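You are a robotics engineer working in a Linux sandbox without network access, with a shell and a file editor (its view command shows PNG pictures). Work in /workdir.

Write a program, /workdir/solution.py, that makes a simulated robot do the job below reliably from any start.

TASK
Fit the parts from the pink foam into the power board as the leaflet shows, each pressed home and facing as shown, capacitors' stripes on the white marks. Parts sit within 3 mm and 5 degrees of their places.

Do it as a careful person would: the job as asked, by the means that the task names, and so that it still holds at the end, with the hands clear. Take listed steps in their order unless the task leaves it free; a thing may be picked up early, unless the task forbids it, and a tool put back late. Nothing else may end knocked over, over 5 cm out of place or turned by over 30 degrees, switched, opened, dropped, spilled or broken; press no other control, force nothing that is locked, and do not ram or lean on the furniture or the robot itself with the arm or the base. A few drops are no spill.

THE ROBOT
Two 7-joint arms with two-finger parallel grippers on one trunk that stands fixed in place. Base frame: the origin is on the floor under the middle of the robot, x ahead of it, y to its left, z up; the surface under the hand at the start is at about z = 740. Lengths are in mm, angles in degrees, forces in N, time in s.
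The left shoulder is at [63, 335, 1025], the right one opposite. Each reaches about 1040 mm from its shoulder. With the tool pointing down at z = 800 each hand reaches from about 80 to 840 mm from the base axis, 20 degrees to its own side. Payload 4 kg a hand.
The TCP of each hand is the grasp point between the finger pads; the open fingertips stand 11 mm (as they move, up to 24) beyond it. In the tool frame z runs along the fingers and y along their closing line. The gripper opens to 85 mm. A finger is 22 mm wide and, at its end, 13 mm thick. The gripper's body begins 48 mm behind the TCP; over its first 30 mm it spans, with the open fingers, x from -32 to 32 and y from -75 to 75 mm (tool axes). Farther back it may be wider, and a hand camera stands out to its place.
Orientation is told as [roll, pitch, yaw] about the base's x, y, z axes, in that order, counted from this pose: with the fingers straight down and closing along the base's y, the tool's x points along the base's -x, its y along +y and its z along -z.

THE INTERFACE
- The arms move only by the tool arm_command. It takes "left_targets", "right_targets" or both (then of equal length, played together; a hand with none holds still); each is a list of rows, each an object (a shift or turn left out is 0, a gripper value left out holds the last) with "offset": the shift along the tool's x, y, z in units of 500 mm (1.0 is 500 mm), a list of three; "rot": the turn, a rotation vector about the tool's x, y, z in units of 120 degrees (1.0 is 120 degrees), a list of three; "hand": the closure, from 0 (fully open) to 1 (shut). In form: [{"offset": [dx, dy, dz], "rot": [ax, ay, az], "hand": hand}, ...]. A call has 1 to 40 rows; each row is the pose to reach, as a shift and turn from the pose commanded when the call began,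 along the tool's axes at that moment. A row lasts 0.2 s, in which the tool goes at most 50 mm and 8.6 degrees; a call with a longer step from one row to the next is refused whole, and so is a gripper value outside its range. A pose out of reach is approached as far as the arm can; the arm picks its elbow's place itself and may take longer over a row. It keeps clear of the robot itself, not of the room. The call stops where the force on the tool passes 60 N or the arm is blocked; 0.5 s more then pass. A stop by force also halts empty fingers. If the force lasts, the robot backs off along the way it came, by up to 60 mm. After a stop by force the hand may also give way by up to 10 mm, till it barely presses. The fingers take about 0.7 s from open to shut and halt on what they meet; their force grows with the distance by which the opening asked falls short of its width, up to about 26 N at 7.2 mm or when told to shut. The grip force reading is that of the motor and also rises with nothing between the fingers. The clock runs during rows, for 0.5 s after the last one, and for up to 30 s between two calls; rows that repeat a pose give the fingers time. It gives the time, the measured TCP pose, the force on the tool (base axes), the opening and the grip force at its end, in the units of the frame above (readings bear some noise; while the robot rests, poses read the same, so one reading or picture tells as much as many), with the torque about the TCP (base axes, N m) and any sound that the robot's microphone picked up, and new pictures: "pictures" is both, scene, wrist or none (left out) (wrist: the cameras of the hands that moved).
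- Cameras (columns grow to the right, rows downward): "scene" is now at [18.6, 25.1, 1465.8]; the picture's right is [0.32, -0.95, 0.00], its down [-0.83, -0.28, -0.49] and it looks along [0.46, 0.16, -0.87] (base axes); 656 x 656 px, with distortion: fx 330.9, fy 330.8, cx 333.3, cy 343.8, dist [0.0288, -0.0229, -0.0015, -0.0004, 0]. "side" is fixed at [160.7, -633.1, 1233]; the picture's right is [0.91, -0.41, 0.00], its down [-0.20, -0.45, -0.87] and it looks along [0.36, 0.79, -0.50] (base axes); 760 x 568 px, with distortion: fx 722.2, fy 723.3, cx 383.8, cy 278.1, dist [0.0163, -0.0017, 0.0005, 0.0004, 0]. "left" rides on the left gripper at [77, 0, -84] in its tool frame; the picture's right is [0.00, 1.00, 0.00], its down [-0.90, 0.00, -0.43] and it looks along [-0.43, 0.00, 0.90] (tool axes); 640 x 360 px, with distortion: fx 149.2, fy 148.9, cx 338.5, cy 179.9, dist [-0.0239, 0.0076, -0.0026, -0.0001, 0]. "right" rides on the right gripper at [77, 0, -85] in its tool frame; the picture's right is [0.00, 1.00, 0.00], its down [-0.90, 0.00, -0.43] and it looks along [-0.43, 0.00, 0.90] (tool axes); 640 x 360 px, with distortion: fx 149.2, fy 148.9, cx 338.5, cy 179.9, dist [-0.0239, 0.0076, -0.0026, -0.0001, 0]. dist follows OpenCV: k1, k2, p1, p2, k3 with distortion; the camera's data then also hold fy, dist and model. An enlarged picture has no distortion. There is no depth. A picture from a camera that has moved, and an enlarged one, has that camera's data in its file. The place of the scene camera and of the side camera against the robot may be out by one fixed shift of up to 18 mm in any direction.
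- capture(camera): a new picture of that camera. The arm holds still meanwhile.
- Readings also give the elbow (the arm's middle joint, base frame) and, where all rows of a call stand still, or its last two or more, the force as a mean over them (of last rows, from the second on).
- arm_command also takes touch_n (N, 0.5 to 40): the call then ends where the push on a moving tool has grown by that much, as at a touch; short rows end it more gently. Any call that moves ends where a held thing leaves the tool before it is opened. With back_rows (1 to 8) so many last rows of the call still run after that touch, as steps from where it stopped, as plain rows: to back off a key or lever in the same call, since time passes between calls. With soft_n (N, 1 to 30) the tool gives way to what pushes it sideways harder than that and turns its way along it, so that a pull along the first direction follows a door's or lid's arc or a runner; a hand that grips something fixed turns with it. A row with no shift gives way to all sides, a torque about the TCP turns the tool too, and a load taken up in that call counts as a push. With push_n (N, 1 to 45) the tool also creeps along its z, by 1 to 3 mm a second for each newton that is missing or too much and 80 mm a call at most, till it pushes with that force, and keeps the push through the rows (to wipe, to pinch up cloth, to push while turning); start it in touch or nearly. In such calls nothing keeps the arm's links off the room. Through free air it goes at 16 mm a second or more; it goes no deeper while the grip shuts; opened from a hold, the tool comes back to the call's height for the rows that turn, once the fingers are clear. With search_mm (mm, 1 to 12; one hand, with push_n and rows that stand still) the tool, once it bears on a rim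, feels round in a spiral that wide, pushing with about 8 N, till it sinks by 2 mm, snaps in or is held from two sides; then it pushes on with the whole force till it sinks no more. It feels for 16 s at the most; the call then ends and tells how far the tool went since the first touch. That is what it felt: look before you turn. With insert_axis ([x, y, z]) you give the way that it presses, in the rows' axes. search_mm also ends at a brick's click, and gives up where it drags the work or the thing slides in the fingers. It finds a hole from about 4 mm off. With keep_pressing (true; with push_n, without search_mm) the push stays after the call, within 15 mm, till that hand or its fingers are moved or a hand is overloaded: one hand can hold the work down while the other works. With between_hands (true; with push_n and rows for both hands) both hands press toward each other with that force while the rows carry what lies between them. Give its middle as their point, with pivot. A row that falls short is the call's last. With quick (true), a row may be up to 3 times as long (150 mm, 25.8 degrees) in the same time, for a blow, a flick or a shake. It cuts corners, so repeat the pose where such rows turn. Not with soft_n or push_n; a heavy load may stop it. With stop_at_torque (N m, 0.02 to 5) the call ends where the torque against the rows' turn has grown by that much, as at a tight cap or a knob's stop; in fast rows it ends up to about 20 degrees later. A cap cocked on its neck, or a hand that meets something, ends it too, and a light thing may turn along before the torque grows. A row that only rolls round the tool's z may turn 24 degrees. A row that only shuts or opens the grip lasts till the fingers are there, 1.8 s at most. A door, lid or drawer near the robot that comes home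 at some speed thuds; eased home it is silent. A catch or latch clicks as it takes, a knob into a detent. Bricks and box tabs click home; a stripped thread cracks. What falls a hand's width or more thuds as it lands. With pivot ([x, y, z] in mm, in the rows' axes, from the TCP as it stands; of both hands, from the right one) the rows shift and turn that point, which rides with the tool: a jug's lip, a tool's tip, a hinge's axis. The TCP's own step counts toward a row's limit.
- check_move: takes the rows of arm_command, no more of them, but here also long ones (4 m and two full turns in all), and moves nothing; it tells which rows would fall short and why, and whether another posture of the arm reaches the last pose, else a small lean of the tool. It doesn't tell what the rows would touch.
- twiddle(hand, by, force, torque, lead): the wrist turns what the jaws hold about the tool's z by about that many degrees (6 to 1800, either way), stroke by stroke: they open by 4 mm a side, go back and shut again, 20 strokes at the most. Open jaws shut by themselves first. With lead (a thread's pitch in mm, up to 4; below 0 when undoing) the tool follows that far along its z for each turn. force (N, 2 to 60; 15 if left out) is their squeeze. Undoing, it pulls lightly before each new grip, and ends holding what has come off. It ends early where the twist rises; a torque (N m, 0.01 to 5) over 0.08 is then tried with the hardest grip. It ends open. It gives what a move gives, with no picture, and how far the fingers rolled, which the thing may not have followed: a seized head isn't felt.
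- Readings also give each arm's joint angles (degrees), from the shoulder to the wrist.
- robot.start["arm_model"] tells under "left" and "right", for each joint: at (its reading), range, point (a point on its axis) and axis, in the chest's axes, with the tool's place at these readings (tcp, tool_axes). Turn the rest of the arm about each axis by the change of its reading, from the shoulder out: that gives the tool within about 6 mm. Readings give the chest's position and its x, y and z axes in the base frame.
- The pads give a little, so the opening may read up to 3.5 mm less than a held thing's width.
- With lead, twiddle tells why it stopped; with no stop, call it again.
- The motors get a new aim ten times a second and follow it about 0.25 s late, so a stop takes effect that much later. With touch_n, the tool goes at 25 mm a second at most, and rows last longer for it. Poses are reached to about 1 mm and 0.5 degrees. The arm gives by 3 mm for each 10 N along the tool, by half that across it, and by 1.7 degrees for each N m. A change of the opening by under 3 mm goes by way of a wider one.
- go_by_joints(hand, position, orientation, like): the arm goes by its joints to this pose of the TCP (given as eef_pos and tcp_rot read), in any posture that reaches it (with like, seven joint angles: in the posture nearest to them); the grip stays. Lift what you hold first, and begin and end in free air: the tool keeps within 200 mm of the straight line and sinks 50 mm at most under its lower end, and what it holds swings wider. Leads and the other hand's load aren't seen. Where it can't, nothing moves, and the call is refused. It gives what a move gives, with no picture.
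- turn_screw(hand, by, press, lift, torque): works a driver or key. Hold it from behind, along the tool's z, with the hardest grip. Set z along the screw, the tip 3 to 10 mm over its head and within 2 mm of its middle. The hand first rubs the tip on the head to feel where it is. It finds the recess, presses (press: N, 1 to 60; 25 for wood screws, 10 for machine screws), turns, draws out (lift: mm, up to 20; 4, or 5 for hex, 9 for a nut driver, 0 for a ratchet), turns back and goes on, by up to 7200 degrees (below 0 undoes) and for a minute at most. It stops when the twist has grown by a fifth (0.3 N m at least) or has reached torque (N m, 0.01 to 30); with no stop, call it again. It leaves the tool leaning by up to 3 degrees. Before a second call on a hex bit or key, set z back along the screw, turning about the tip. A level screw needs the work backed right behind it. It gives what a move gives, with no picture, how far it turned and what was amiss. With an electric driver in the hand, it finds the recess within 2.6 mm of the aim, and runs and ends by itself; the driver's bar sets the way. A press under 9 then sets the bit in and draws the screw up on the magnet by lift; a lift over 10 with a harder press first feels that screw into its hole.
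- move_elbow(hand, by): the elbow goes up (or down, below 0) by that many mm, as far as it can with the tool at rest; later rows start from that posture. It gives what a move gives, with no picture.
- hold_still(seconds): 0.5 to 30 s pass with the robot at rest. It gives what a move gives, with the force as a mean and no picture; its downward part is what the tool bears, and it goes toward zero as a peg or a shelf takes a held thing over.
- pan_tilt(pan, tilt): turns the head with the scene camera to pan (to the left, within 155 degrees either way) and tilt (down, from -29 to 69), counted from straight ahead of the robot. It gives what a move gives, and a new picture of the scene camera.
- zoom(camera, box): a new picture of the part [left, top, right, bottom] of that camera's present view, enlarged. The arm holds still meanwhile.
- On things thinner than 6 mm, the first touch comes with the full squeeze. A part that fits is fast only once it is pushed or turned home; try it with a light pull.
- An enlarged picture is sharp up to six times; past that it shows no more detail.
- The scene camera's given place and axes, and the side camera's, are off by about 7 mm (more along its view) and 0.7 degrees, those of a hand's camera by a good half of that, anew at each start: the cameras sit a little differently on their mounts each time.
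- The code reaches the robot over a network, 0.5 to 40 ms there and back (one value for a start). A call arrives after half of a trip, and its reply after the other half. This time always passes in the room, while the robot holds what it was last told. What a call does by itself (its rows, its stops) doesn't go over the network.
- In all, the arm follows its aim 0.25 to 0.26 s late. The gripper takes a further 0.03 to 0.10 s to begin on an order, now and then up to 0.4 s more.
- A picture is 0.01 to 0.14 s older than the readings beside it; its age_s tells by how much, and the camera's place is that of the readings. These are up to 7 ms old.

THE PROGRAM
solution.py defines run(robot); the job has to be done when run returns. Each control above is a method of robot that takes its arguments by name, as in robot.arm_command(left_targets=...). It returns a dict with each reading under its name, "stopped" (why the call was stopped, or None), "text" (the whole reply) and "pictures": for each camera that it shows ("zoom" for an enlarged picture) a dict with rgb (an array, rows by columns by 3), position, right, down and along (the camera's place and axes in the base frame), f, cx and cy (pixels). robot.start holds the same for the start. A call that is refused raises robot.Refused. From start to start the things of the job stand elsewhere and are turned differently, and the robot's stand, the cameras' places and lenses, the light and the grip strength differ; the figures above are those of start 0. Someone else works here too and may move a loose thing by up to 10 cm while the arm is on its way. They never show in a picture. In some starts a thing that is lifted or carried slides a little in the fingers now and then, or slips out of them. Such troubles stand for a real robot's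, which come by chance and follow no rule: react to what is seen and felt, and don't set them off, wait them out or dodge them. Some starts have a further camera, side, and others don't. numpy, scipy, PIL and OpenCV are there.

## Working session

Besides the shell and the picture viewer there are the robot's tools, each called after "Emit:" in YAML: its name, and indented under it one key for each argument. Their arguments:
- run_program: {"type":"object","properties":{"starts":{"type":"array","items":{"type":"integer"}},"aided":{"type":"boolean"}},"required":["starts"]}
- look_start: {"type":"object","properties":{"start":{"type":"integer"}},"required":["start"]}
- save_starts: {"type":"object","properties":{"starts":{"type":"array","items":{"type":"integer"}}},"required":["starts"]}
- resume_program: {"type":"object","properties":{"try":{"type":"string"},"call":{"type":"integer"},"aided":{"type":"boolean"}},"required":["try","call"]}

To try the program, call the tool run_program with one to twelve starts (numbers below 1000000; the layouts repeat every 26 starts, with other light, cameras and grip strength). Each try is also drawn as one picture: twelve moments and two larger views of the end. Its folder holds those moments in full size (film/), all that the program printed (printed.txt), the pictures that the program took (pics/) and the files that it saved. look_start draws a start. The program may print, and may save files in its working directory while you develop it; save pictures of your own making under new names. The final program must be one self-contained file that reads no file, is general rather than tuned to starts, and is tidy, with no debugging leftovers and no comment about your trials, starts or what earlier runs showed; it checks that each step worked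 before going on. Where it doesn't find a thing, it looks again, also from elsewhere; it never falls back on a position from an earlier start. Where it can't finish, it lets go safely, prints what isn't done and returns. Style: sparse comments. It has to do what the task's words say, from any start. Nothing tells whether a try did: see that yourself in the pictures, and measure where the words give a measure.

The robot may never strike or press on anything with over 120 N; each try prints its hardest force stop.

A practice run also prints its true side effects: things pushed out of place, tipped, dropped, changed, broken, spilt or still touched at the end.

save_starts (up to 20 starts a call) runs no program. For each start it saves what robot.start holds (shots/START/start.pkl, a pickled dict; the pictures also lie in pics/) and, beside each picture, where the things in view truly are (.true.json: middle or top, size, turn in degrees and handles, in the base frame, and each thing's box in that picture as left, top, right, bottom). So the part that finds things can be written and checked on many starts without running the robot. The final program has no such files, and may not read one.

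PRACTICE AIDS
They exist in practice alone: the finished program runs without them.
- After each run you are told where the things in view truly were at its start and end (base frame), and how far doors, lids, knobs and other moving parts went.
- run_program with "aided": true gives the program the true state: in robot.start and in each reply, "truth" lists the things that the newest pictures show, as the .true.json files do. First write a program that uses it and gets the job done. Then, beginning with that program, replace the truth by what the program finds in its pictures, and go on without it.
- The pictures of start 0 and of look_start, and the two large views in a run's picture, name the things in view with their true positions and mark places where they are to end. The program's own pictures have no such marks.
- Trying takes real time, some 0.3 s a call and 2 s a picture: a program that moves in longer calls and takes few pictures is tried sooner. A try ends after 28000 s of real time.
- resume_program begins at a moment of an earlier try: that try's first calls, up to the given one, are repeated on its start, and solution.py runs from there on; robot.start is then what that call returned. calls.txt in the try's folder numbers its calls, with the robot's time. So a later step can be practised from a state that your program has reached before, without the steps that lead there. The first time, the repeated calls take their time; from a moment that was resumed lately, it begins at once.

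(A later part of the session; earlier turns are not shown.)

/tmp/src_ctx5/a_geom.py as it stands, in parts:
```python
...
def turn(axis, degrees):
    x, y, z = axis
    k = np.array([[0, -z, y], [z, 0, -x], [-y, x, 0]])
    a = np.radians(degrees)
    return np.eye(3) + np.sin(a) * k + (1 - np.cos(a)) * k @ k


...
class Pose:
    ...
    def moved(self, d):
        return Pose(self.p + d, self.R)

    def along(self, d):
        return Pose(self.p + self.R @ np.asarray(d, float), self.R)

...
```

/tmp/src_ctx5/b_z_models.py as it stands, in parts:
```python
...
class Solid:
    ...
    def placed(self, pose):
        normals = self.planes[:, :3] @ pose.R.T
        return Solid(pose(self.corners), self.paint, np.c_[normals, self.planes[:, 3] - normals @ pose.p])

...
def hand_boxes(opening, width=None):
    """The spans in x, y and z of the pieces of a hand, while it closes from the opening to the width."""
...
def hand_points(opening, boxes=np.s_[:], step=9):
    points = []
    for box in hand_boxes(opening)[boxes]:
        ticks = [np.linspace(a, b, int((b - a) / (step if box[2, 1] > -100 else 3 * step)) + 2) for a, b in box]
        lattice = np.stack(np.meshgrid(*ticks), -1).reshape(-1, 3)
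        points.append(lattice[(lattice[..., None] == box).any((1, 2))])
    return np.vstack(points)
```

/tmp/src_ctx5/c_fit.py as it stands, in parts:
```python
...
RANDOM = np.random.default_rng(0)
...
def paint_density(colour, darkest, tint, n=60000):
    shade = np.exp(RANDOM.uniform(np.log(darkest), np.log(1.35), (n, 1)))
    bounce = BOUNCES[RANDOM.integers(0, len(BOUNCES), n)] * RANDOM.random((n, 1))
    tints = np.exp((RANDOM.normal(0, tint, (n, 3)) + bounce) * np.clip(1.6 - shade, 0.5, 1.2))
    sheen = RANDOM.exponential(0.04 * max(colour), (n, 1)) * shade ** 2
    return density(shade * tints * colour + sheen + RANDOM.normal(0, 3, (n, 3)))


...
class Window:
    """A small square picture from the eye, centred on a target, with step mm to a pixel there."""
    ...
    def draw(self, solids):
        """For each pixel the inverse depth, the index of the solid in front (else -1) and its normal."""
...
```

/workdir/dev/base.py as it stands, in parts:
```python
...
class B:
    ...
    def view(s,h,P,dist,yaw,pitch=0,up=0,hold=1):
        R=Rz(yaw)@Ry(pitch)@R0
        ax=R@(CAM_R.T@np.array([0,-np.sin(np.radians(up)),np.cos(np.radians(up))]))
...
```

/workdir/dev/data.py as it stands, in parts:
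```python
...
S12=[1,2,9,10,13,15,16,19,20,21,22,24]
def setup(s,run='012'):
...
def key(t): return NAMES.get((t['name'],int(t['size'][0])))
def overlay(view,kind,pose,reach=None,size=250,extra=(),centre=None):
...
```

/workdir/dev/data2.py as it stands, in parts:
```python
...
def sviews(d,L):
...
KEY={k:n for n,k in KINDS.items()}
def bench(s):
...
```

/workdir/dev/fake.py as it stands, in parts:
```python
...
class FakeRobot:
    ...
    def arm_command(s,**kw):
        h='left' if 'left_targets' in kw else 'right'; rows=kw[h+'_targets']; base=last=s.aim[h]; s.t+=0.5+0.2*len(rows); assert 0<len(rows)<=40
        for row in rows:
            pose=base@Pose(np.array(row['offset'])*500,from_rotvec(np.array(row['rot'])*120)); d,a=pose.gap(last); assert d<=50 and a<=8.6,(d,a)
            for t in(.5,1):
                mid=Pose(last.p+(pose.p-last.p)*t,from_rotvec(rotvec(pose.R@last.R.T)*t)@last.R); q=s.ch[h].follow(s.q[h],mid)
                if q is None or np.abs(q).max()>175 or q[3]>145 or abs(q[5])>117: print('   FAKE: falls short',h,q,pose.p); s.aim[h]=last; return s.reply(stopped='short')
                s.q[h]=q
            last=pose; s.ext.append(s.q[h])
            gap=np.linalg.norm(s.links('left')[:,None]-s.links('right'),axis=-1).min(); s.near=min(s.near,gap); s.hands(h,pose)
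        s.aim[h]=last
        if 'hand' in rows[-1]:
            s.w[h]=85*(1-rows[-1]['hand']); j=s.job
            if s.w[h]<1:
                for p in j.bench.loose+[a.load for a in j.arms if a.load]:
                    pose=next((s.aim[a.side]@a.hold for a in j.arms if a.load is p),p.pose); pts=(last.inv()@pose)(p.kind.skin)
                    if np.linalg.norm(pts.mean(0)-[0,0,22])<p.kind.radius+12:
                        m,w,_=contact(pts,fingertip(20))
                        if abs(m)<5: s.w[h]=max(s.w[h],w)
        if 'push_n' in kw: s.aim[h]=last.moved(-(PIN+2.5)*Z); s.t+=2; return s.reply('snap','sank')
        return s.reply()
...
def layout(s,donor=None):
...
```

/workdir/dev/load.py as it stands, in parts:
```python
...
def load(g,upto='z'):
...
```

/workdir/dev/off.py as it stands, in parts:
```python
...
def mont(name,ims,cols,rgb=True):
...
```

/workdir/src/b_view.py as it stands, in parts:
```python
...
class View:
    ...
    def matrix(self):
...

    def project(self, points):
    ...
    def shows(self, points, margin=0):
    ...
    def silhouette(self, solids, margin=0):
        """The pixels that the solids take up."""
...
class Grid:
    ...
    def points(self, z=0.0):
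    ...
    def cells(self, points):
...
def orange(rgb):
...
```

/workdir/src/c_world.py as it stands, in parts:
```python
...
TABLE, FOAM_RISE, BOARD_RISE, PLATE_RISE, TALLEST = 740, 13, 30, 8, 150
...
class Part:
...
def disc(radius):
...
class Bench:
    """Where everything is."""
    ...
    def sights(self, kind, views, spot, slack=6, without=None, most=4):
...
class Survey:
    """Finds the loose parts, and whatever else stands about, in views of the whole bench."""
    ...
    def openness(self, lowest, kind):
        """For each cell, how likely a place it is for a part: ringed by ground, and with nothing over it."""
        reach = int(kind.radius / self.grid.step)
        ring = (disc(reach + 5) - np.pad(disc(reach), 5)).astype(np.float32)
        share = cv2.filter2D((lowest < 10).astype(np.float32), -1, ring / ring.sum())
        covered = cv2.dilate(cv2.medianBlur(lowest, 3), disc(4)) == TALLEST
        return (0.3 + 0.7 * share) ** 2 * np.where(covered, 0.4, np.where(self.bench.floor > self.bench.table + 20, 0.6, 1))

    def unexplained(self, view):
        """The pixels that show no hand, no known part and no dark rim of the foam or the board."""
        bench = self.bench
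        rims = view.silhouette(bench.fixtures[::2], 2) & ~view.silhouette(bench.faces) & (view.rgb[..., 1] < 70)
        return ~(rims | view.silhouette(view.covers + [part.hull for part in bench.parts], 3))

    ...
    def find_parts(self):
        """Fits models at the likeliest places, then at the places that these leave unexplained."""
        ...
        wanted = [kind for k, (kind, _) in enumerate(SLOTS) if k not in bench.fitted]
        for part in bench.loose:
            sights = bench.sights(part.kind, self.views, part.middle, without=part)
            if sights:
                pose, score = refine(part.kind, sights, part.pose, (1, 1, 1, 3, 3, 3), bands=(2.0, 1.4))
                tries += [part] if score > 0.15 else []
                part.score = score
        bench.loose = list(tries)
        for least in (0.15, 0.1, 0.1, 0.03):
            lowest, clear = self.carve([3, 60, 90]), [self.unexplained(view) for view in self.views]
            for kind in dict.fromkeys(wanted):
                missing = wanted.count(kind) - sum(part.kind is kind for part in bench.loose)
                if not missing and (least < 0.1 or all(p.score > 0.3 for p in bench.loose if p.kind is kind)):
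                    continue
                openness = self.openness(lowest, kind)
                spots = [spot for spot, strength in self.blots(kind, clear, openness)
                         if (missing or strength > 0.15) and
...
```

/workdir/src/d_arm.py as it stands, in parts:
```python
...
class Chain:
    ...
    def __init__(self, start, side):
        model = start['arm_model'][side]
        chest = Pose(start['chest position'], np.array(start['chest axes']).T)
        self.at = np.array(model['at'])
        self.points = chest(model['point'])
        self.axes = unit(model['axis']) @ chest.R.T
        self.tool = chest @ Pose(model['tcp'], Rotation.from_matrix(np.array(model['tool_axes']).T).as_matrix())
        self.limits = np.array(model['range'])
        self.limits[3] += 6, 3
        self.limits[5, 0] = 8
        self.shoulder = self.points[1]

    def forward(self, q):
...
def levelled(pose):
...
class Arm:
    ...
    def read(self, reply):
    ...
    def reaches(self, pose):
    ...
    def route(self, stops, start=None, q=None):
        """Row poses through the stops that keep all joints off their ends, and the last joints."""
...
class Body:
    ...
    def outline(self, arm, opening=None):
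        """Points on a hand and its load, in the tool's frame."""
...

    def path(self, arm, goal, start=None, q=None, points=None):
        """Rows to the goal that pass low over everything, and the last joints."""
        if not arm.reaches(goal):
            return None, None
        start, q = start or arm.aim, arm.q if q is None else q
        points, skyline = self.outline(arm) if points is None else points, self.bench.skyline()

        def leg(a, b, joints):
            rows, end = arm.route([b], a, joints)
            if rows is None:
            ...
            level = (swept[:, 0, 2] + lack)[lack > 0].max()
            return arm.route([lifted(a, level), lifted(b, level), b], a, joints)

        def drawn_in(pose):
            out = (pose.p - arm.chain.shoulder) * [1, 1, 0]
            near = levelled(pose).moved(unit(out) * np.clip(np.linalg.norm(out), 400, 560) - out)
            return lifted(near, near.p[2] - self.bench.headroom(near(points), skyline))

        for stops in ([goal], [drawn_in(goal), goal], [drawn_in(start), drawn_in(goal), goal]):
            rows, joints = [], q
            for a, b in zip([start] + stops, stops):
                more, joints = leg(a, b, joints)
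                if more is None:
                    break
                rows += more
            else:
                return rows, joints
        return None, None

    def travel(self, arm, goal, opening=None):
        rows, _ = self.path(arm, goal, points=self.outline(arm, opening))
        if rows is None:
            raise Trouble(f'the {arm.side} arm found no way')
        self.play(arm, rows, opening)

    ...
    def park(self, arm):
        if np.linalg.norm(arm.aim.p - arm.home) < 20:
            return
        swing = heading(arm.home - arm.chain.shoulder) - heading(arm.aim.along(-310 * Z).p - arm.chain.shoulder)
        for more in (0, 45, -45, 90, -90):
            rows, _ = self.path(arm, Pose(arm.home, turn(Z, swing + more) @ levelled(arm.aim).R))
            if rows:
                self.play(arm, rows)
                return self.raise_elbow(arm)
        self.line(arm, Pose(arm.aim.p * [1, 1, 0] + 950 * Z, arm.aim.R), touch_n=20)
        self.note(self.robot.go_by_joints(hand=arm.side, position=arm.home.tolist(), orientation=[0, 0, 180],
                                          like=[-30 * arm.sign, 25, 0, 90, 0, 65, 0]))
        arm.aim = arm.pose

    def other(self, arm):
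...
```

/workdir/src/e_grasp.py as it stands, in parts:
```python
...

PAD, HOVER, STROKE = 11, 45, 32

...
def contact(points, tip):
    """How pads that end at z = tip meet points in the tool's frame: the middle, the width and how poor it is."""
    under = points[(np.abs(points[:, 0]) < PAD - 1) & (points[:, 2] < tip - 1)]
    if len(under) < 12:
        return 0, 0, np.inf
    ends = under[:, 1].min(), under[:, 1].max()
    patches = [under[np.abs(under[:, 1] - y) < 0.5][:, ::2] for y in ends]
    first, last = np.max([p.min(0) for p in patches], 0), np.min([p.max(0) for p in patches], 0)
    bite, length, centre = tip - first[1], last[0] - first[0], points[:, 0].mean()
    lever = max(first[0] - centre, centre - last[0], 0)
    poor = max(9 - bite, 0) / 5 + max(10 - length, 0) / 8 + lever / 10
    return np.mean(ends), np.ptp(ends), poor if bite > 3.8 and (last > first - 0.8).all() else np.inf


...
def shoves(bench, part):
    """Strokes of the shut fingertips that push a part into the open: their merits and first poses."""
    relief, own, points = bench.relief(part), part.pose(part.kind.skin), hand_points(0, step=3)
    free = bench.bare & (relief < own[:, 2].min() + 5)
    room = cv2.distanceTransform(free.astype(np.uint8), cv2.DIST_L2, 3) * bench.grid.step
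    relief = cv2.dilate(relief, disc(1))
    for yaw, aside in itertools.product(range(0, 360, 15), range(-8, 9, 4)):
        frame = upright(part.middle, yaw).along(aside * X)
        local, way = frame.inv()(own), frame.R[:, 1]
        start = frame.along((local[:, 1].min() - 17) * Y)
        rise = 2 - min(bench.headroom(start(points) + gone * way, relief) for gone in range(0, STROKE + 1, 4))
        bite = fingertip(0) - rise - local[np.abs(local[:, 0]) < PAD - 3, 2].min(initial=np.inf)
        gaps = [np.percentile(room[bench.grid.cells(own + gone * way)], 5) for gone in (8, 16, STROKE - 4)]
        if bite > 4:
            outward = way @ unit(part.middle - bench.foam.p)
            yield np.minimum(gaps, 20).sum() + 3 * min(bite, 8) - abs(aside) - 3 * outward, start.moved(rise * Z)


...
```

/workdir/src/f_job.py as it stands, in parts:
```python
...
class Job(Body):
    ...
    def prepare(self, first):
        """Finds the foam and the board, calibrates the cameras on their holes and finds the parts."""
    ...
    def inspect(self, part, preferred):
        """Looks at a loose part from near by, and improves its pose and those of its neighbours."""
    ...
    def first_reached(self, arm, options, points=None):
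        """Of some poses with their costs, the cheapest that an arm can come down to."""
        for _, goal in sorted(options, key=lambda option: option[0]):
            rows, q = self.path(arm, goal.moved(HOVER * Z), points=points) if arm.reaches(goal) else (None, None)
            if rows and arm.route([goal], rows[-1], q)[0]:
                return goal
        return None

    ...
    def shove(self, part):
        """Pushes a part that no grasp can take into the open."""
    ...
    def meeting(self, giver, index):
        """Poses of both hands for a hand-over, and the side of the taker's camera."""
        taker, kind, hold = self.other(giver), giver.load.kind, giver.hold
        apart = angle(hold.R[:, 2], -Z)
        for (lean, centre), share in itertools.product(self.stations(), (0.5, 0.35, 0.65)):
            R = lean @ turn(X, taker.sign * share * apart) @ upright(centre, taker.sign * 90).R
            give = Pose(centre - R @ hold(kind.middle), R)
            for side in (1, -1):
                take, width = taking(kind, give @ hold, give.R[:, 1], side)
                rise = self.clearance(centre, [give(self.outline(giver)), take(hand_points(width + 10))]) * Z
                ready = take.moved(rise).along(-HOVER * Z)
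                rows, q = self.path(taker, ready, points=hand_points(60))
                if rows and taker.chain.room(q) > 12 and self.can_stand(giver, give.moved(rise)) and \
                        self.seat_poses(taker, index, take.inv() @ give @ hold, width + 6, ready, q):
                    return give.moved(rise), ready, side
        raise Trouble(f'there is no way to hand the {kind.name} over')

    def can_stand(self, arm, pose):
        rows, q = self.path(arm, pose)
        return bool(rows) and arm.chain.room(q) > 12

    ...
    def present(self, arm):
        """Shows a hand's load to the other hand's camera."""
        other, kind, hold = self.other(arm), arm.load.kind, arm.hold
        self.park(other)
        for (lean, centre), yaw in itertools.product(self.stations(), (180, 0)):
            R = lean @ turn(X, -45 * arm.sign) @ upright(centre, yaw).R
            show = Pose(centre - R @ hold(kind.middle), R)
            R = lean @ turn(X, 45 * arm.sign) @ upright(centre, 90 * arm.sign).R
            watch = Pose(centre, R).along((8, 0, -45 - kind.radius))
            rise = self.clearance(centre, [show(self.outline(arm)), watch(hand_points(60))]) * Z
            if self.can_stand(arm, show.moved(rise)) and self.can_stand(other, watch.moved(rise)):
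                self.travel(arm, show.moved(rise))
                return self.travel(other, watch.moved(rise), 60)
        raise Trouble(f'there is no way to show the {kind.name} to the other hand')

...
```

```bash
cd /workdir/dev; (OMP_NUM_THREADS=1 timeout 560 python3 fake.py 1 9 13 15 10 2 > /tmp/a.txt 2>&1 & OMP_NUM_THREADS=1 timeout 560 python3 fake.py 16 19 20 21 22 24 > /tmp/b.txt 2>&1; wait); cat /tmp/a.txt /tmp/b.txt | cut -c1-420 | uniq -c | head -90
```

```text
      1 == 1
      1    FAKE: falls short left None [ 351.53 -223.19  810.9 ]
      1 trying again: the left arm was held up: short
      1    FAKE: falls short left None [ 351.53 -223.19  810.9 ]
      1    FAKE: hands 4 right [ 411.73 -188.08  817.61] ['fit', 'fetch', 'hand_over', 'grip']
      1    19 t 1177 cpu 55 arms gap 144 j3 -83..98 j5 -84..64 AC:NONE C2:mL3 C2:mL3 AC:gR5 DC:gR2 C4:mR4 C4:gR1 CX:gR1 CX:mL7 CX:gR1 BD:fL0 RY:gR1 C3:gR1 C3:gR2 C2:gR0 C2:mL3 C2:gR1 C2:gR0 LF:gR0 LF:gR0 T2:gR1 T1:fR1 HS:mR3 HS:gR0 HS:gR0 C1:gR0
      1 == 9
      1    FAKE: falls short left [  49.95   57.15   62.55   87.64  -53.85   61.14 -175.32] [605.39 181.76 821.92]
      1 trying again: the left arm was held up: short
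      1    FAKE: falls short left [  59.15   51.91   68.14   95.92  -52.63   54.25 -175.52] [588.95 176.45 864.35]
      1    19 t 1378 cpu 68 arms gap 205 j3 -93..68 j5 -88..88 AC:mR4 AC:gR2 DC:mL7 DC:gR2 C4:mR4 C4:gR1 CX:mL3 CX:mR5 CX:gR1 CX:gR1 BD:gR2 RY:mR7 RY:gR1 C3:mL8 C3:gR1 C3:gR1 C2:mL3 C2:mR3 C2:gR1 C2:gR0 C2:gR0 LF:fL2 LF:gR1 T2:fL1 T1:mR4 T1:fL0 HS:gR0 HS:gR1 C1:gR3
      1 == 13
      1    views 6 5 6
     15 trying again: the mains connector can be neither gripped nor pushed
      1    stopped a step of the leaflet could not be finished
      1    1 t 756 cpu 88 arms gap 278 j3 -91..61 j5 -72..75 AC:NONE SHOVE AC:NONE CX:mR5 CX:mR5 AC:NONE SHOVE AC:NONE SHOVE AC:NONE SHOVE AC:NONE SHOVE AC:NONE SHOVE AC:NONE SHOVE AC:NONE SHOVE AC:NONE SHOVE AC:NONE SHOVE AC:NONE SHOVE AC:NONE SHOVE AC:NONE SHOVE AC:NONE SHOVE AC:NONE SHOVE AC:NONE SHOVE AC:NONE SHOVE DC:fL1 AC:NONE SHOVE AC:NONE SHOVE AC:NONE SHOVE AC:NONE SHOVE AC:NONE SHOVE AC:NONE SHOVE AC:NONE SHOVE AC
      1 == 15
      1    19 t 1186 cpu 61 arms gap 192 j3 -81..73 j5 -89..69 AC:gR2 DC:gR2 C4:mL5 C4:gR2 CX:mL3 CX:gR1 CX:gR1 BD:fL0 RY:gR1 C3:gR1 C3:mL7 C3:gR1 C2:gR1 C2:gR1 C2:gR1 LF:gR1 LF:gR1 T2:fL0 T1:fL0 HS:mL7 HS:gR2 HS:gR0 C1:fL0
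      1 == 10
      1    views 6 5 6
      2    FAKE: hands 0 right [ 420.34 -155.35  851.81] ['fit', 'fetch', 'hand_over', 'travel']
      1    FAKE: hands 0 right [ 413.65 -158.7   851.81] ['fit', 'fetch', 'hand_over', 'travel']
      1    FAKE: hands 0 right [ 406.97 -162.04  851.81] ['fit', 'fetch', 'hand_over', 'travel']
      1    19 t 1148 cpu 66 arms gap 110 j3 -83..112 j5 -109..70 AC:gR3 DC:gR2 C4:gR3 CX:gR3 CX:gL2 BD:gL2 RY:fL0 C3:mL3 C3:gR1 C3:gR1 C2:gR0 C2:gL2 C2:fL1 LF:gL3 LF:gL1 T2:gR1 T1:fL0 HS:gR0 HS:fL0 C1:gR1
      1 == 2
      1    19 t 1093 cpu 53 arms gap 189 j3 -90..85 j5 -103..69 AC:gL3 DC:gR3 C4:mL3 C4:gR1 CX:gR2 CX:gL2 BD:fL0 RY:gR1 C3:gR2 C3:gR1 C2:gR1 C2:gR2 C2:fL1 LF:gR0 LF:gR0 T2:mL3 T2:gR1 T1:fL0 HS:gR0 HS:gR1 C1:gR0
      1 == 16
      1    19 t 1217 cpu 59 arms gap 224 j3 -91..77 j5 -88..65 AC:gR2 DC:mR6 DC:gR2 C4:mR5 C4:gR1 CX:gR1 CX:mL9 CX:gR1 BD:fL0 RY:gR2 C3:gR1 C3:mL4 C3:gR1 C2:gR1 C2:NONE C1:mR6 C1:mR6 C2:mR3 C2:gR2 C2:gR0 LF:gR0 LF:gR0 T2:gR1 T1:fL2 HS:gR1 HS:mL3 HS:gR0 C1:gR0
      1 == 19
      1    FAKE: hands 4 right [509.2  -87.46 817.35] ['fit', 'fetch', 'hand_over', 'grip']
      1    19 t 1221 cpu 53 arms gap 196 j3 -82..70 j5 -86..80 AC:gR3 DC:gR2 C4:mL4 C4:gR1 CX:gR1 CX:mL3 CX:gR1 BD:fL0 RY:gR1 C3:gR1 C3:mL4 C3:gR1 C2:mL3 C2:mL6 C2:gR1 C2:gR0 C2:gR0 LF:gR4 LF:gR0 T2:mL3 T2:gR1 T1:fL0 HS:gR1 HS:mL3 HS:gR0 C1:gR0
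      1 == 20
      1    19 t 1166 cpu 67 arms gap 157 j3 -85..98 j5 -85..102 AC:mR8 AC:gR2 DC:fL3 C4:gR1 CX:mL5 CX:mR3 CX:gR1 CX:gR1 BD:fL0 RY:gR1 C3:gR1 C3:mR5 C3:gR1 C2:gR1 C2:gR1 C2:gR1 LF:gL1 LF:mR5 LF:gR0 T2:fL0 T1:fL1 HS:gR1 HS:gR0 C1:fR1
      1 == 21
      1    views 6 5 6
      2    FAKE: hands 0 right [ 414.95 -154.46  850.84] ['fit', 'fetch', 'hand_over', 'travel']
      1    FAKE: hands 0 right [ 408.92 -157.51  850.83] ['fit', 'fetch', 'hand_over', 'travel']
      1    FAKE: hands 1 right [ 402.9  -160.55  850.82] ['fit', 'fetch', 'hand_over', 'travel']
      1    19 t 1167 cpu 59 arms gap 114 j3 -96..81 j5 -108..77 AC:gR2 DC:gL3 C4:mL4 C4:gR1 CX:mL5 CX:gR1 CX:gR1 BD:gR2 RY:gR1 C3:gR1 C3:mL4 C3:gR1 C2:gR1 C2:fL2 C2:gL5 LF:fL0 LF:gR1 T2:gR1 T1:fL0 HS:gR0 HS:gR1 C1:gR2
      1 == 22
     33 trying again: no mains capacitor was found
      1    stopped a step of the leaflet could not be finished
      1    4 t 1188 cpu 46 arms gap 172 j3 -72..89 j5 -71..43 AC:fL1 DC:gR2 C4:gR2 CX:gR1
      1 == 24
     32 trying again: no mains capacitor was found
      1    stopped a step of the leaflet could not be finished
      1    4 t 1193 cpu 57 arms gap 249 j3 -81..106 j5 -82..69 AC:gR2 DC:gR2 C4:mR4 C4:gR1 CX:gR2
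```

```bash
cd /workdir; python3 - <<'E'
def sub(path,old,new):
    s=open(path).read(); assert s.count(old)==1,(path,old,s.count(old)); open(path,'w').write(s.replace(old,new))
A='src/d_arm.py'; J='src/f_job.py'
sub(A,"        self.limits[5, 0] = 8\n","        self.limits[5, 0] = 8\n        self.limits[6] += 6, -6\n")
sub(A,'''    def path(self, arm, goal, start=None, q=None, points=None):
        """Rows to the goal that pass low over everything, and the last joints."""''','''    def path(self, arm, goal, start=None, q=None, points=None, beside=None):
        """Rows to the goal that pass low over everything and clear of a hand beside, and the last joints."""''')
sub(A,'''        def drawn_in(pose):''','''        def clear(rows):
            boxes, gaps = hand_boxes(60), []
            for pose in [start] + rows:
                seen = (beside.inv() @ pose)(points[::3])[:, None]
                gaps.append(np.maximum(boxes[..., 0] - seen, seen - boxes[..., 1]).max(-1).min())
            return min(gaps) > min(gaps[0] - 2, gaps[-1] - 2, 20)

        def drawn_in(pose):''')
sub(A,'''        for stops in ([goal], [drawn_in(goal), goal], [drawn_in(start), drawn_in(goal), goal]):
''','''        behind = goal.along(-70 * Z)
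        for stops in ([goal], [drawn_in(goal), goal], [drawn_in(start), drawn_in(goal), goal],
                      [behind, goal], [drawn_in(start), behind, goal]):
''')
sub(A,'''            else:
                return rows, joints
        return None, None
''','''            else:
                if beside is None or clear(rows):
                    return rows, joints
        return None, None
''')
sub(A,'''        rows, _ = self.path(arm, goal, points=self.outline(arm, opening))
        if rows is None:
''','''        other, points = self.other(arm), self.outline(arm, opening)
        rows, _ = self.path(arm, goal, points=points, beside=other.aim)
        if rows is None and not other.load:
            self.park(other)
            rows, _ = self.path(arm, goal, points=points)
        if rows is None:
''')
sub(A,"            rows, _ = self.path(arm, Pose(arm.home, turn(Z, swing + more) @ levelled(arm.aim).R))\n","            goal = Pose(arm.home, turn(Z, swing + more) @ levelled(arm.aim).R)\n            rows, _ = self.path(arm, goal, beside=self.other(arm).aim)\n")
sub(J,"rows, q = self.path(taker, ready, points=hand_points(60))","rows, q = self.path(taker, ready, points=hand_points(60), beside=give.moved(rise))")
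sub(J,"self.can_stand(other, watch.moved(rise)):","self.can_stand(other, watch.moved(rise), show.moved(rise)):")
sub(J,'''    def can_stand(self, arm, pose):
        rows, q = self.path(arm, pose)''','''    def can_stand(self, arm, pose, beside=None):
        rows, q = self.path(arm, pose, beside=beside)''')
sub('dev/fake.py',"print('   FAKE: falls short',h,q,pose.p);","print('   FAKE: falls short',h,q,pose.p,[(f.name,f.lineno) for f in traceback.extract_stack()[-6:-2]]);")
E
cd dev; cat > t31.py <<'E'
from fake import *
job=layout(13); b=job.bench
p=[p for p in b.loose if KEY[p.kind]=='AC'][0]
print(p.middle,p.pose.R, b.foam.inv()(p.middle), b.foam_size)
for m,st in sorted(shoves(b,p),key=lambda o:-o[0])[:8]: print('%.1f'%m,st.p-p.middle,st.R[:,1].round(2))
job.prepare(1); job.inspect(p,job.right); job.shove(p); print(p.middle)
for m,st in sorted(shoves(b,p),key=lambda o:-o[0])[:8]: print('%.1f'%m,st.p-p.middle,st.R[:,1].round(2))
E
OMP_NUM_THREADS=1 python3 t31.py; OMP_NUM_THREADS=1 timeout 560 python3 fake.py 1 | cut -c1-400
```

```text
[314.52 -16.31 746.88] [[-1.   -0.   -0.06]
 [ 0.06 -0.21 -0.98]
 [-0.01 -0.98  0.21]] [  3.69 109.48  -6.39] [266. 194.]
21.6 [ -8.   -24.84  19.36] [0. 1. 0.]
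6.0 [-15.42  26.65  26.14] [ 0.26 -0.97  0.  ]
   views 6 5 6
[314.52  11.69 746.88]
== 1
   FAKE: falls short left None [ 351.53 -223.19  810.9 ] [('fit', 456), ('fetch', 439), ('put_down', 259), ('line', 156)]
trying again: the left arm was held up: short
   FAKE: falls short left None [ 351.53 -223.19  810.9 ] [('work', 508), ('finish_step', 486), ('let_go', 472), ('line', 156)]
   FAKE: hands 4 right [ 411.73 -188.08  817.61] ['fit', 'fetch', 'hand_over', 'grip']
   19 t 1241 cpu 65 arms gap 140 j3 -83..98 j5 -93..63 AC:NONE C2:mL3 C2:mL3 AC:gR5 DC:gR2 C4:mR4 C4:gR1 CX:gR1 CX:mL7 CX:gR1 BD:fL0 RY:gR1 C3:gR1 C3:gR2 C2:gR0 C2:mL3 C2:gR1 C2:gR0 LF:gR0 LF:gR0 T2:gR1 T1:fR1 HS:mR3 HS:gR0 HS:gR0 C1:gR0
```

View /workdir/pics/s22.png

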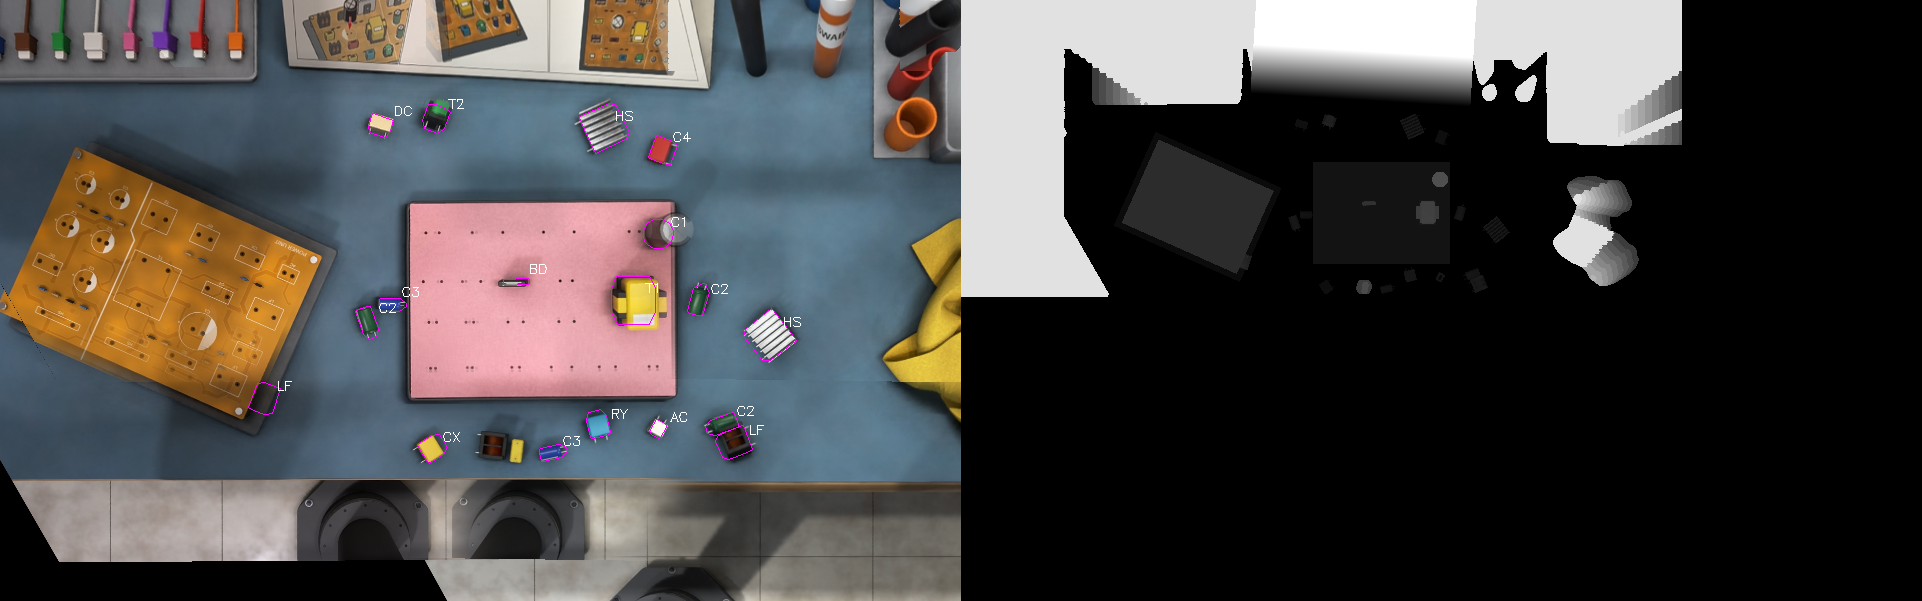

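```bash
cd /workdir; python3 - <<'E'
def sub(path,old,new):
    s=open(path).read(); assert s.count(old)==1,(path,old,s.count(old)); open(path,'w').write(s.replace(old,new))
A='src/d_arm.py'; J='src/f_job.py'; G='src/e_grasp.py'; W='src/c_world.py'
sub(J,'''            rows, q = self.path(arm, goal.moved(HOVER * Z), points=points) if arm.reaches(goal) else (None, None)
            if rows and arm.route([goal], rows[-1], q)[0]:
                return goal
''','''            if arm.reaches(goal) and arm.reaches(goal.along(-HOVER * Z)):
                rows, q = self.path(arm, goal.moved(HOVER * Z), points=points)
                if rows and arm.route([goal], rows[-1], q)[0]:
                    return goal
''')
sub(G,"poor if bite > 3.8 and","poor if bite > 3 and")
sub(G,"itertools.product(range(0, 360, 15), range(-8, 9, 4))","itertools.product(range(0, 360, 15), range(-12, 13, 4))")
sub(G,"local[np.abs(local[:, 0]) < PAD - 3, 2]","local[np.abs(local[:, 0]) < PAD - 2, 2]")
sub(G,"PAD, HOVER, STROKE = 11, 45, 32","PAD, HOVER, STROKE = 11, 45, 26")
sub(G,"for gone in range(0, STROKE + 1, 4))","for gone in np.linspace(0, STROKE, 6))")
sub(G,"for gone in (8, 16, STROKE - 4)]","for gone in (8, 15, 22)]")
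sub(W,'''        covered = cv2.dilate(cv2.medianBlur(lowest, 3), disc(4)) == TALLEST
        return (0.3 + 0.7 * share) ** 2 * np.where(covered, 0.4, np.where(self.bench.floor > self.bench.table + 20, 0.6, 1))
''','''        off = self.grid.points() - self.bench.foam.p
        covered = (cv2.dilate(cv2.medianBlur(lowest, 3), disc(4)) == TALLEST) & ((off[..., 0] > 0) | (np.abs(off[..., 1]) > 260))
        on_board = cv2.dilate((self.bench.floor > self.bench.table + 20).astype(np.uint8), disc(6)) > 0
        return (0.3 + 0.7 * share) ** 2 * np.where(covered, 0.4, np.where(on_board, 0.6, 1))
''')
E
cd dev; (OMP_NUM_THREADS=1 python3 t10.py 1 2 9 10 13 15 > /tmp/a.txt 2>&1 & OMP_NUM_THREADS=1 python3 t10.py 16 19 20 21 22 24 > /tmp/b.txt 2>&1; wait); cat /tmp/a.txt /tmp/b.txt | grep -v 'rect' | cut -c1-260 | sed 's/ foam .*//'
```

```text
1
   19 DC 0.50, HS 0.37, C1 0.36, HS 0.35, T1 0.31, LF 0.35, T2 0.34, C4 0.32, LF 0.28, C2 0.26, C3 0.27, BD 0.24, CX 0.24, AC 0.26, C2 0.20, C2 0.20, CX 0.20, C3 0.19, RY 0.18
2
   19 HS 0.42, T1 0.37, LF 0.42, LF 0.41, C1 0.35, BD 0.39, AC 0.45, T2 0.38, C3 0.37, C2 0.34, DC 0.35, RY 0.28, C3 0.24, HS 0.19, CX 0.23, C2 0.18, CX 0.19, C2 0.17, C4 0.13
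9
   19 HS 0.37, LF 0.42, LF 0.37, C1 0.33, HS 0.31, BD 0.37, T1 0.27, C2 0.33, T2 0.31, C2 0.29, C4 0.30, DC 0.31, CX 0.29, RY 0.26, AC 0.27, CX 0.23, C3 0.23, C2 0.21, C3 0.18
10
   19 HS 0.43, LF 0.43, T2 0.45, C1 0.36, DC 0.43, BD 0.37, AC 0.40, HS 0.27, C3 0.33, C4 0.32, T1 0.23, C2 0.28, CX 0.27, C3 0.24, C2 0.21, CX 0.19, LF 0.17, C2 0.16, RY 0.13
13
   19 HS 0.47, HS 0.44, T1 0.40, C1 0.35, AC 0.48, LF 0.34, BD 0.36, LF 0.33, DC 0.38, T2 0.35, C2 0.33, C2 0.32, C3 0.33, RY 0.27, C2 0.26, C4 0.27, C3 0.27, CX 0.23, CX 0.23
15
   19 C1 0.49, T1 0.36, AC 0.50, BD 0.38, C3 0.40, LF 0.35, T2 0.38, RY 0.37, HS 0.27, C2 0.29, C4 0.28, HS 0.21, C2 0.24, CX 0.22, C3 0.22, C2 0.20, LF 0.19, CX 0.20, DC 0.17
16
   19 AC 0.54, LF 0.42, HS 0.34, T1 0.28, BD 0.37, C3 0.38, HS 0.29, DC 0.37, T2 0.33, LF 0.29, C3 0.32, CX 0.30, CX 0.30, C1 0.23, C2 0.22, C2 0.16, C2 0.15, C4 0.14, RY 0.13
19
   19 T1 0.36, HS 0.39, DC 0.48, T2 0.41, LF 0.38, C2 0.39, LF 0.36, AC 0.45, BD 0.37, C1 0.30, C4 0.36, C2 0.33, CX 0.34, RY 0.32, HS 0.25, C3 0.31, CX 0.24, C2 0.22, C3 0.11
20
   19 HS 0.35, DC 0.47, BD 0.40, HS 0.29, LF 0.32, C1 0.28, T2 0.34, T1 0.24, AC 0.38, CX 0.33, C4 0.32, LF 0.26, C3 0.27, C2 0.24, C2 0.16, RY 0.15, C2 0.12, C3 0.11, CX 0.10
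21
   19 T1 0.36, HS 0.37, BD 0.43, LF 0.40, DC 0.44, HS 0.32, T2 0.36, LF 0.33, RY 0.34, C3 0.34, C1 0.24, C2 0.28, AC 0.33, C3 0.29, CX 0.24, CX 0.23, C2 0.21, C4 0.18, C2 0.15
22
   18 HS 0.42, T1 0.36, HS 0.37, T2 0.43, C1 0.34, BD 0.38, C3 0.37, DC 0.38, RY 0.35, C3 0.34, AC 0.39, LF 0.29, C4 0.29, LF 0.27, C2 0.28, C2 0.22, C2 0.18, CX 0.12
24
   19 T1 0.39, C1 0.40, HS 0.35, LF 0.39, DC 0.44, LF 0.36, BD 0.38, C2 0.36, AC 0.41, T2 0.36, RY 0.33, C3 0.28, C3 0.27, C4 0.26, C2 0.21, HS 0.17, CX 0.22, C2 0.17, CX 0.13
```

```bash
cd /workdir/dev; cat > t32.py <<'E'
from data2 import *
s=int(sys.argv[1]); want=sys.argv[2]
b,V,T=bench(s); sv=Survey(b,V)
print([t['centre'] for t in T if key(t)==want])
_b=Survey.blots
def bl(self,kind,clear,op):
    r=list(_b(self,kind,clear,op))
    if KEY[kind]==want: print('blots',[(p.round().astype(int).tolist(),round(float(x),2),round(float(op[b.grid.cells(p)]),2)) for p,x in r[:5]])
    return r
Survey.blots=bl
_r=Bench.rests; ims=[]
def rs(self,part):
    r=_r(self,part)
    if KEY[part.kind]==want:
        print('  try',part.middle,'%.2f'%part.score,'%.2f'%r)
        ims.append(np.hstack([overlay(x.view,part.kind,part.pose,reach=35,size=160) for x in b.sights(part.kind,V,part.middle)][:3]))
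    return r
Bench.rests=rs
sv.find_parts(); mont('t',ims[:12],3)
E
OMP_NUM_THREADS=1 python3 t32.py 22 CX
```

```text
[[325.0, -7.0, 745.0], [324.0, -97.0, 752.0]]
blots [([478, -202, 778], 0.31, 1.0), ([478, -223, 778], 0.28, 1.0), ([490, 398, 747], 0.23, 1.0), ([595, 293, 778], 0.18, 0.6), ([328, -7, 747], 0.17, 0.99)]
  try [ 487.7  -206.65  772.85] 0.19 0.51
  try [ 487.88 -209.44  773.36] 0.21 0.46
  try [490.48 393.63 754.43] 0.02 0.40
blots [([490, 398, 747], 0.23, 1.0), ([595, 293, 778], 0.18, 0.6), ([328, -7, 747], 0.17, 0.99), ([622, 341, 747], 0.17, 1.0), ([547, 371, 756], 0.15, 1.0)]
  try [484.18 388.8  777.75] -0.04 1.00
  try [608.31 284.97 782.27] 0.06 1.00
  try [326.93 -10.35 744.78] 0.16 1.00
blots [([490, 398, 747], 0.23, 1.0), ([325, -91, 766], 0.22, 1.0), ([595, 293, 778], 0.18, 0.6), ([622, 341, 747], 0.17, 1.0), ([547, 371, 756], 0.15, 1.0)]
  try [324.74 -97.28 748.32] 0.12 1.00
  try [601.83 300.78 781.68] -0.02 1.00
```

View /workdir/pics/t.png

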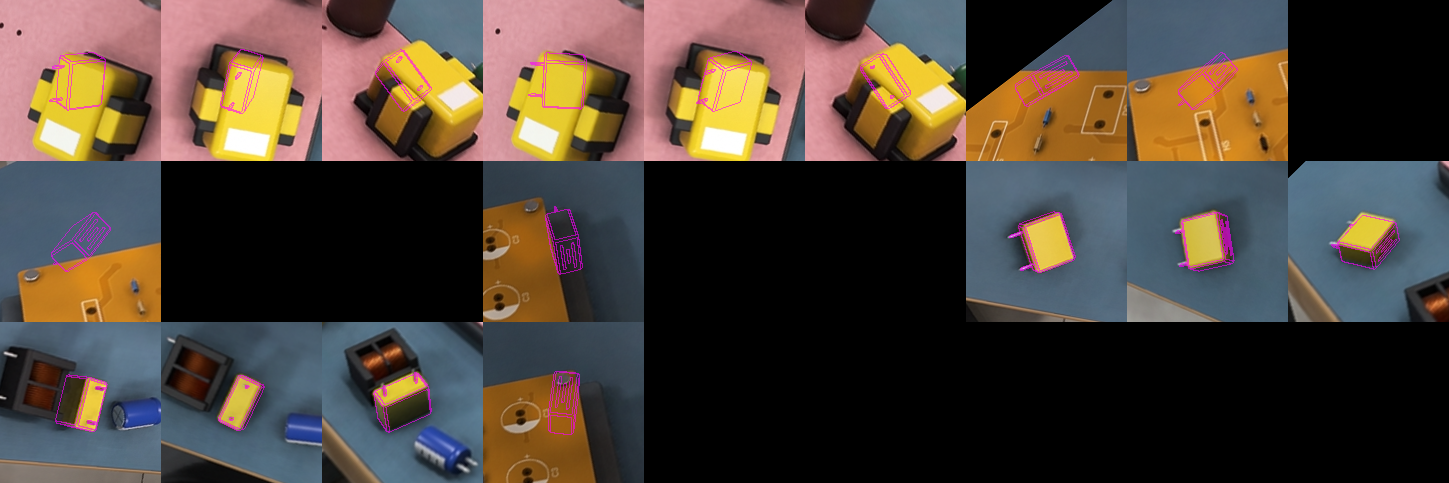

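```bash
cd /workdir; cat > dev/t33.py <<'E'
from data2 import *
import collections
acc=collections.defaultdict(list)
for s in S12:
    d,T,L,F,O=setup(s); V=sviews(d,L); B=pickle.load(open(f'/tmp/bench{s}.pkl','rb'))
    parts=[Part(KINDS[k],Pose(p,R)) for k,p,R in B['parts']]
    for p in parts:
        for v in V:
            if not v.shows(p.middle,40) or v.silhouette(v.covers,25)[tuple(v.project(p.middle).astype(int)[::-1])]: continue
            w=Window(v.pose.p,p.middle,p.kind.radius,0.5)
            im=cv2.warpPerspective(v.rgb,v.matrix[:,:3]@w.to_ray,(w.size,)*2,flags=cv2.INTER_LINEAR|cv2.WARP_INVERSE_MAP)
            near,owner,normal=w.draw([x.placed(p.pose) for x in p.kind.solids]+[o.hull for o in parts if o is not p])
            for k,paint in enumerate(p.kind.paints):
                m=np.isin(owner,[i for i,x in enumerate(p.kind.solids) if x.paint==paint]); m=cv2.erode(m.astype(np.uint8),disc(3))>0
                acc[paint,KEY[p.kind]].append(im[m][::5])
for k,v in sorted(acc.items()):
    v=np.vstack(v).astype(float)
    if len(v)<300: continue
    c=np.array(PAINTS[k[0]][0],float); sh=v@c/(c@c); o=np.argsort(sh); n=len(o)
    print(k,len(v),PAINTS[k[0]][:2],'shade',np.percentile(sh,[3,10,25,50,75,97]).round(2),*[np.median(v[o[int(a*n):int((a+.1)*n)]],0).astype(int) for a in(0.03,.25,.5,.85)])
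E
cd dev; OMP_NUM_THREADS=1 python3 t33.py
```

```text
('beige', 'DC') 6746 ((240, 222, 160), 0.4) shade [0.25 0.41 0.63 0.87 0.94 1.02] [91 81 56] [161 143 105] [213 194 142] [242 215 163]
('black', 'BD') 8129 ((52, 50, 48), 0.25) shade [0.45 0.54 0.63 0.76 1.08 3.52] [34 22 22] [41 29 29] [48 35 35] [147 141 131]
('black', 'LF') 18073 ((52, 50, 48), 0.25) shade [0.17 0.27 0.41 0.64 0.89 1.25] [13 12 12] [24 22 22] [36 34 33] [54 53 52]
('black', 'T1') 5780 ((52, 50, 48), 0.25) shade [0.21 0.29 0.41 0.57 0.83 1.27] [16 13 11] [25 21 20] [34 30 29] [54 52 48]
('black', 'T2') 2198 ((52, 50, 48), 0.25) shade [0.22 0.34 0.48 0.71 0.94 1.29] [16 16 15] [26 25 25] [39 38 37] [56 55 53]
('blue', 'C3') 8230 ((40, 65, 175), 0.4) shade [0.34 0.49 0.64 0.79 0.92 1.25] [23 37 76] [ 36  54 113] [ 45  66 135] [ 76  95 170]
('brown', 'C1') 23027 ((88, 54, 43), 0.4) shade [0.32 0.44 0.55 0.69 0.85 1.75] [33 23 22] [50 33 28] [61 40 33] [88 71 64]
('copper', 'LF') 5100 ((175, 70, 18), 0.25) shade [0.15 0.22 0.31 0.41 0.58 1.24] [37 12  2] [58 23  5] [76 31  9] [147  68  28]
('cyan', 'RY') 10099 ((40, 150, 190), 0.45) shade [0.32 0.48 0.72 0.91 1.01 1.21] [23 64 81] [ 47 119 142] [ 53 143 172] [ 83 175 199]
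('green', 'C2') 20667 ((45, 140, 70), 0.28) shade [0.26 0.38 0.49 0.6  0.73 1.15] [23 43 29] [34 66 42] [40 80 50] [ 73 108  78]
('green', 'T2') 4806 ((45, 140, 70), 0.28) shade [0.45 0.64 0.85 1.07 1.25 1.55] [35 80 44] [ 49 122  64] [ 60 151  78] [ 83 187 102]
('metal', 'C1') 3381 ((215, 210, 205), 0.35) shade [0.14 0.64 0.78 0.9  1.01 1.21] [136 133 125] [175 166 154] [199 193 188] [250 251 252]
('metal', 'C2') 809 ((215, 210, 205), 0.35) shade [0.21 0.26 0.36 0.69 0.96 1.21] [43 54 59] [81 89 95] [160 154 147] [251 250 244]
('metal', 'HS') 60104 ((215, 210, 205), 0.35) shade [0.19 0.24 0.33 0.5  0.71 1.06] [48 48 47] [76 75 73] [115 112 109] [194 192 187]
('red', 'C4') 7932 ((205, 50, 42), 0.4) shade [0.37 0.63 0.74 0.88 0.97 1.23] [115  35  28] [154  44  36] [178  55  47] [216  72  61]
('white', 'AC') 4723 ((235, 230, 220), 0.45) shade [0.3  0.42 0.83 0.93 1.01 1.09] [93 89 80] [206 199 184] [228 219 198] [253 248 233]
('white', 'C1') 3065 ((235, 230, 220), 0.45) shade [0.38 0.56 0.72 0.86 0.99 1.1 ] [130 117 108] [192 170 156] [216 199 187] [254 252 240]
('white', 'C2') 714 ((235, 230, 220), 0.45) shade [0.25 0.37 0.48 0.69 0.98 1.1 ] [84 77 69] [126 119 110] [174 168 152] [251 244 233]
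('white', 'C3') 425 ((235, 230, 220), 0.45) shade [0.37 0.43 0.57 0.75 0.83 0.91] [98 94 88] [145 140 124] [184 179 158] [208 203 185]
('white', 'T1') 3609 ((235, 230, 220), 0.45) shade [0.8  0.88 0.93 0.99 1.05 1.11] [207 201 189] [226 215 200] [237 231 212] [255 254 238]
('yellow', 'CX') 15018 ((235, 195, 35), 0.45) shade [0.26 0.45 0.79 0.91 0.98 1.1 ] [89 75 22] [191 161  46] [211 184  54] [235 207  63]
('yellow', 'T1') 36666 ((235, 195, 35), 0.45) shade [0.34 0.52 0.75 0.89 0.99 1.12] [114  86  20] [187 154  33] [213 180  37] [246 212  62]
```

```bash
cd /workdir; python3 - <<'E'
def sub(path,old,new):
    s=open(path).read(); assert s.count(old)==1,(path,old,s.count(old)); open(path,'w').write(s.replace(old,new))
W='src/c_world.py'; F='src/c_fit.py'
sub(F,'''    shade = np.exp(RANDOM.uniform(np.log(darkest), np.log(1.35), (n, 1)))
''','''    shade = np.exp(RANDOM.uniform(np.log(darkest), np.log(1.35), (n, 1)))
    shade[::6] = darkest * RANDOM.uniform(0.45, 1, shade[::6].shape)
''')
sub(W,'''        return ~(rims | view.silhouette(''','''        rims |= view.silhouette(bench.faces[1:], 3) & orange(view.rgb)
        return ~(rims | view.silhouette(''')
sub(W,'"""The pixels that show no hand, no known part and no dark rim of the foam or the board."""','"""The pixels that show no hand, no known part, no bare board and no dark rim of the foam or the board."""')
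sub(W,"for least in (0.15, 0.1, 0.1, 0.03):","for least in (0.15, 0.1, 0.1, 0.06, 0.03):")
E
cd dev; (OMP_NUM_THREADS=1 python3 t10.py 1 2 9 10 13 15 > /tmp/a.txt 2>&1 & OMP_NUM_THREADS=1 python3 t10.py 16 19 20 21 22 24 > /tmp/b.txt 2>&1; wait); cat /tmp/a.txt /tmp/b.txt | grep -v 'rect' | cut -c1-260 | sed 's/ foam .* t / /'
```

```text
1 2.8 25.3 0.0
   19 HS 0.39, DC 0.50, HS 0.37, C1 0.35, T1 0.30, LF 0.37, LF 0.35, T2 0.37, C4 0.34, C2 0.29, CX 0.27, AC 0.30, BD 0.24, CX 0.25, C3 0.25, C2 0.21, RY 0.21, C3 0.21, C2 0.18
2 2.6 13.6 0.0
   19 HS 0.46, T1 0.37, LF 0.45, LF 0.45, C1 0.35, RY 0.42, BD 0.41, DC 0.44, AC 0.44, T2 0.38, C3 0.37, C3 0.32, HS 0.24, C2 0.29, CX 0.26, C2 0.22, CX 0.21, C2 0.16, C4 0.13
9 2.6 14.0 0.0
   19 HS 0.44, HS 0.37, LF 0.41, LF 0.38, C1 0.33, BD 0.40, T1 0.28, C2 0.32, C2 0.31, DC 0.35, C4 0.32, T2 0.29, AC 0.34, CX 0.27, CX 0.26, RY 0.26, C2 0.21, C3 0.21, C3 0.18
10 2.4 18.0 0.0
   19 C1 0.45, LF 0.45, T2 0.47, AC 0.49, HS 0.34, DC 0.46, BD 0.41, C4 0.35, CX 0.35, T1 0.25, C3 0.33, C2 0.31, C3 0.30, C2 0.26, C2 0.25, HS 0.18, CX 0.20, LF 0.17, RY 0.18
13 2.7 15.4 0.0
   19 HS 0.47, HS 0.47, T1 0.42, C1 0.46, AC 0.48, LF 0.38, DC 0.44, BD 0.38, LF 0.34, T2 0.37, C2 0.34, C2 0.33, C3 0.33, C2 0.30, C4 0.30, C3 0.31, RY 0.30, CX 0.26, CX 0.24
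15 2.7 16.5 0.0
   19 C1 0.47, T1 0.41, RY 0.44, AC 0.51, BD 0.39, C3 0.40, T2 0.39, C2 0.37, LF 0.35, HS 0.29, C4 0.32, C2 0.25, CX 0.26, C2 0.22, CX 0.23, C3 0.21, LF 0.19, DC 0.20, HS 0.10
16 2.8 24.5 0.0
   19 LF 0.44, HS 0.37, HS 0.36, BD 0.38, T1 0.28, AC 0.42, DC 0.39, C3 0.35, LF 0.31, T2 0.33, C1 0.26, C3 0.32, CX 0.29, C2 0.27, CX 0.27, C2 0.22, C2 0.16, C4 0.16, RY 0.13
19 2.8 11.7 0.0
   19 HS 0.43, LF 0.47, T1 0.37, C1 0.39, DC 0.52, RY 0.48, LF 0.43, T2 0.42, HS 0.33, BD 0.40, C2 0.38, AC 0.44, C3 0.37, CX 0.37, C2 0.34, C4 0.32, CX 0.32, C2 0.23, C3 0.12
20 2.4 14.3 0.0
   19 HS 0.40, LF 0.43, DC 0.49, HS 0.35, BD 0.39, T1 0.25, AC 0.40, LF 0.32, C3 0.35, CX 0.35, T2 0.33, C4 0.32, C2 0.28, C1 0.22, C2 0.23, RY 0.19, C2 0.17, C3 0.14, CX 0.10
21 2.5 12.9 0.0
   19 T1 0.41, DC 0.53, HS 0.37, LF 0.43, HS 0.36, BD 0.40, RY 0.40, AC 0.45, C1 0.30, T2 0.36, C3 0.36, LF 0.32, C2 0.33, C3 0.34, C2 0.31, CX 0.29, CX 0.27, C4 0.22, C2 0.18
22 2.9 16.1 0.0
   19 HS 0.42, T1 0.37, LF 0.43, C1 0.36, T2 0.43, RY 0.43, BD 0.41, AC 0.47, DC 0.43, HS 0.32, LF 0.34, C3 0.36, C4 0.35, C3 0.33, C2 0.27, C2 0.24, C2 0.19, CX 0.20, CX 0.11
24 2.8 14.2 0.0
   19 HS 0.45, T1 0.41, DC 0.52, C1 0.38, AC 0.51, C2 0.42, LF 0.38, BD 0.38, T2 0.39, LF 0.35, RY 0.37, HS 0.26, C3 0.27, C3 0.26, C4 0.23, C2 0.22, C2 0.22, CX 0.21, CX 0.13
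```

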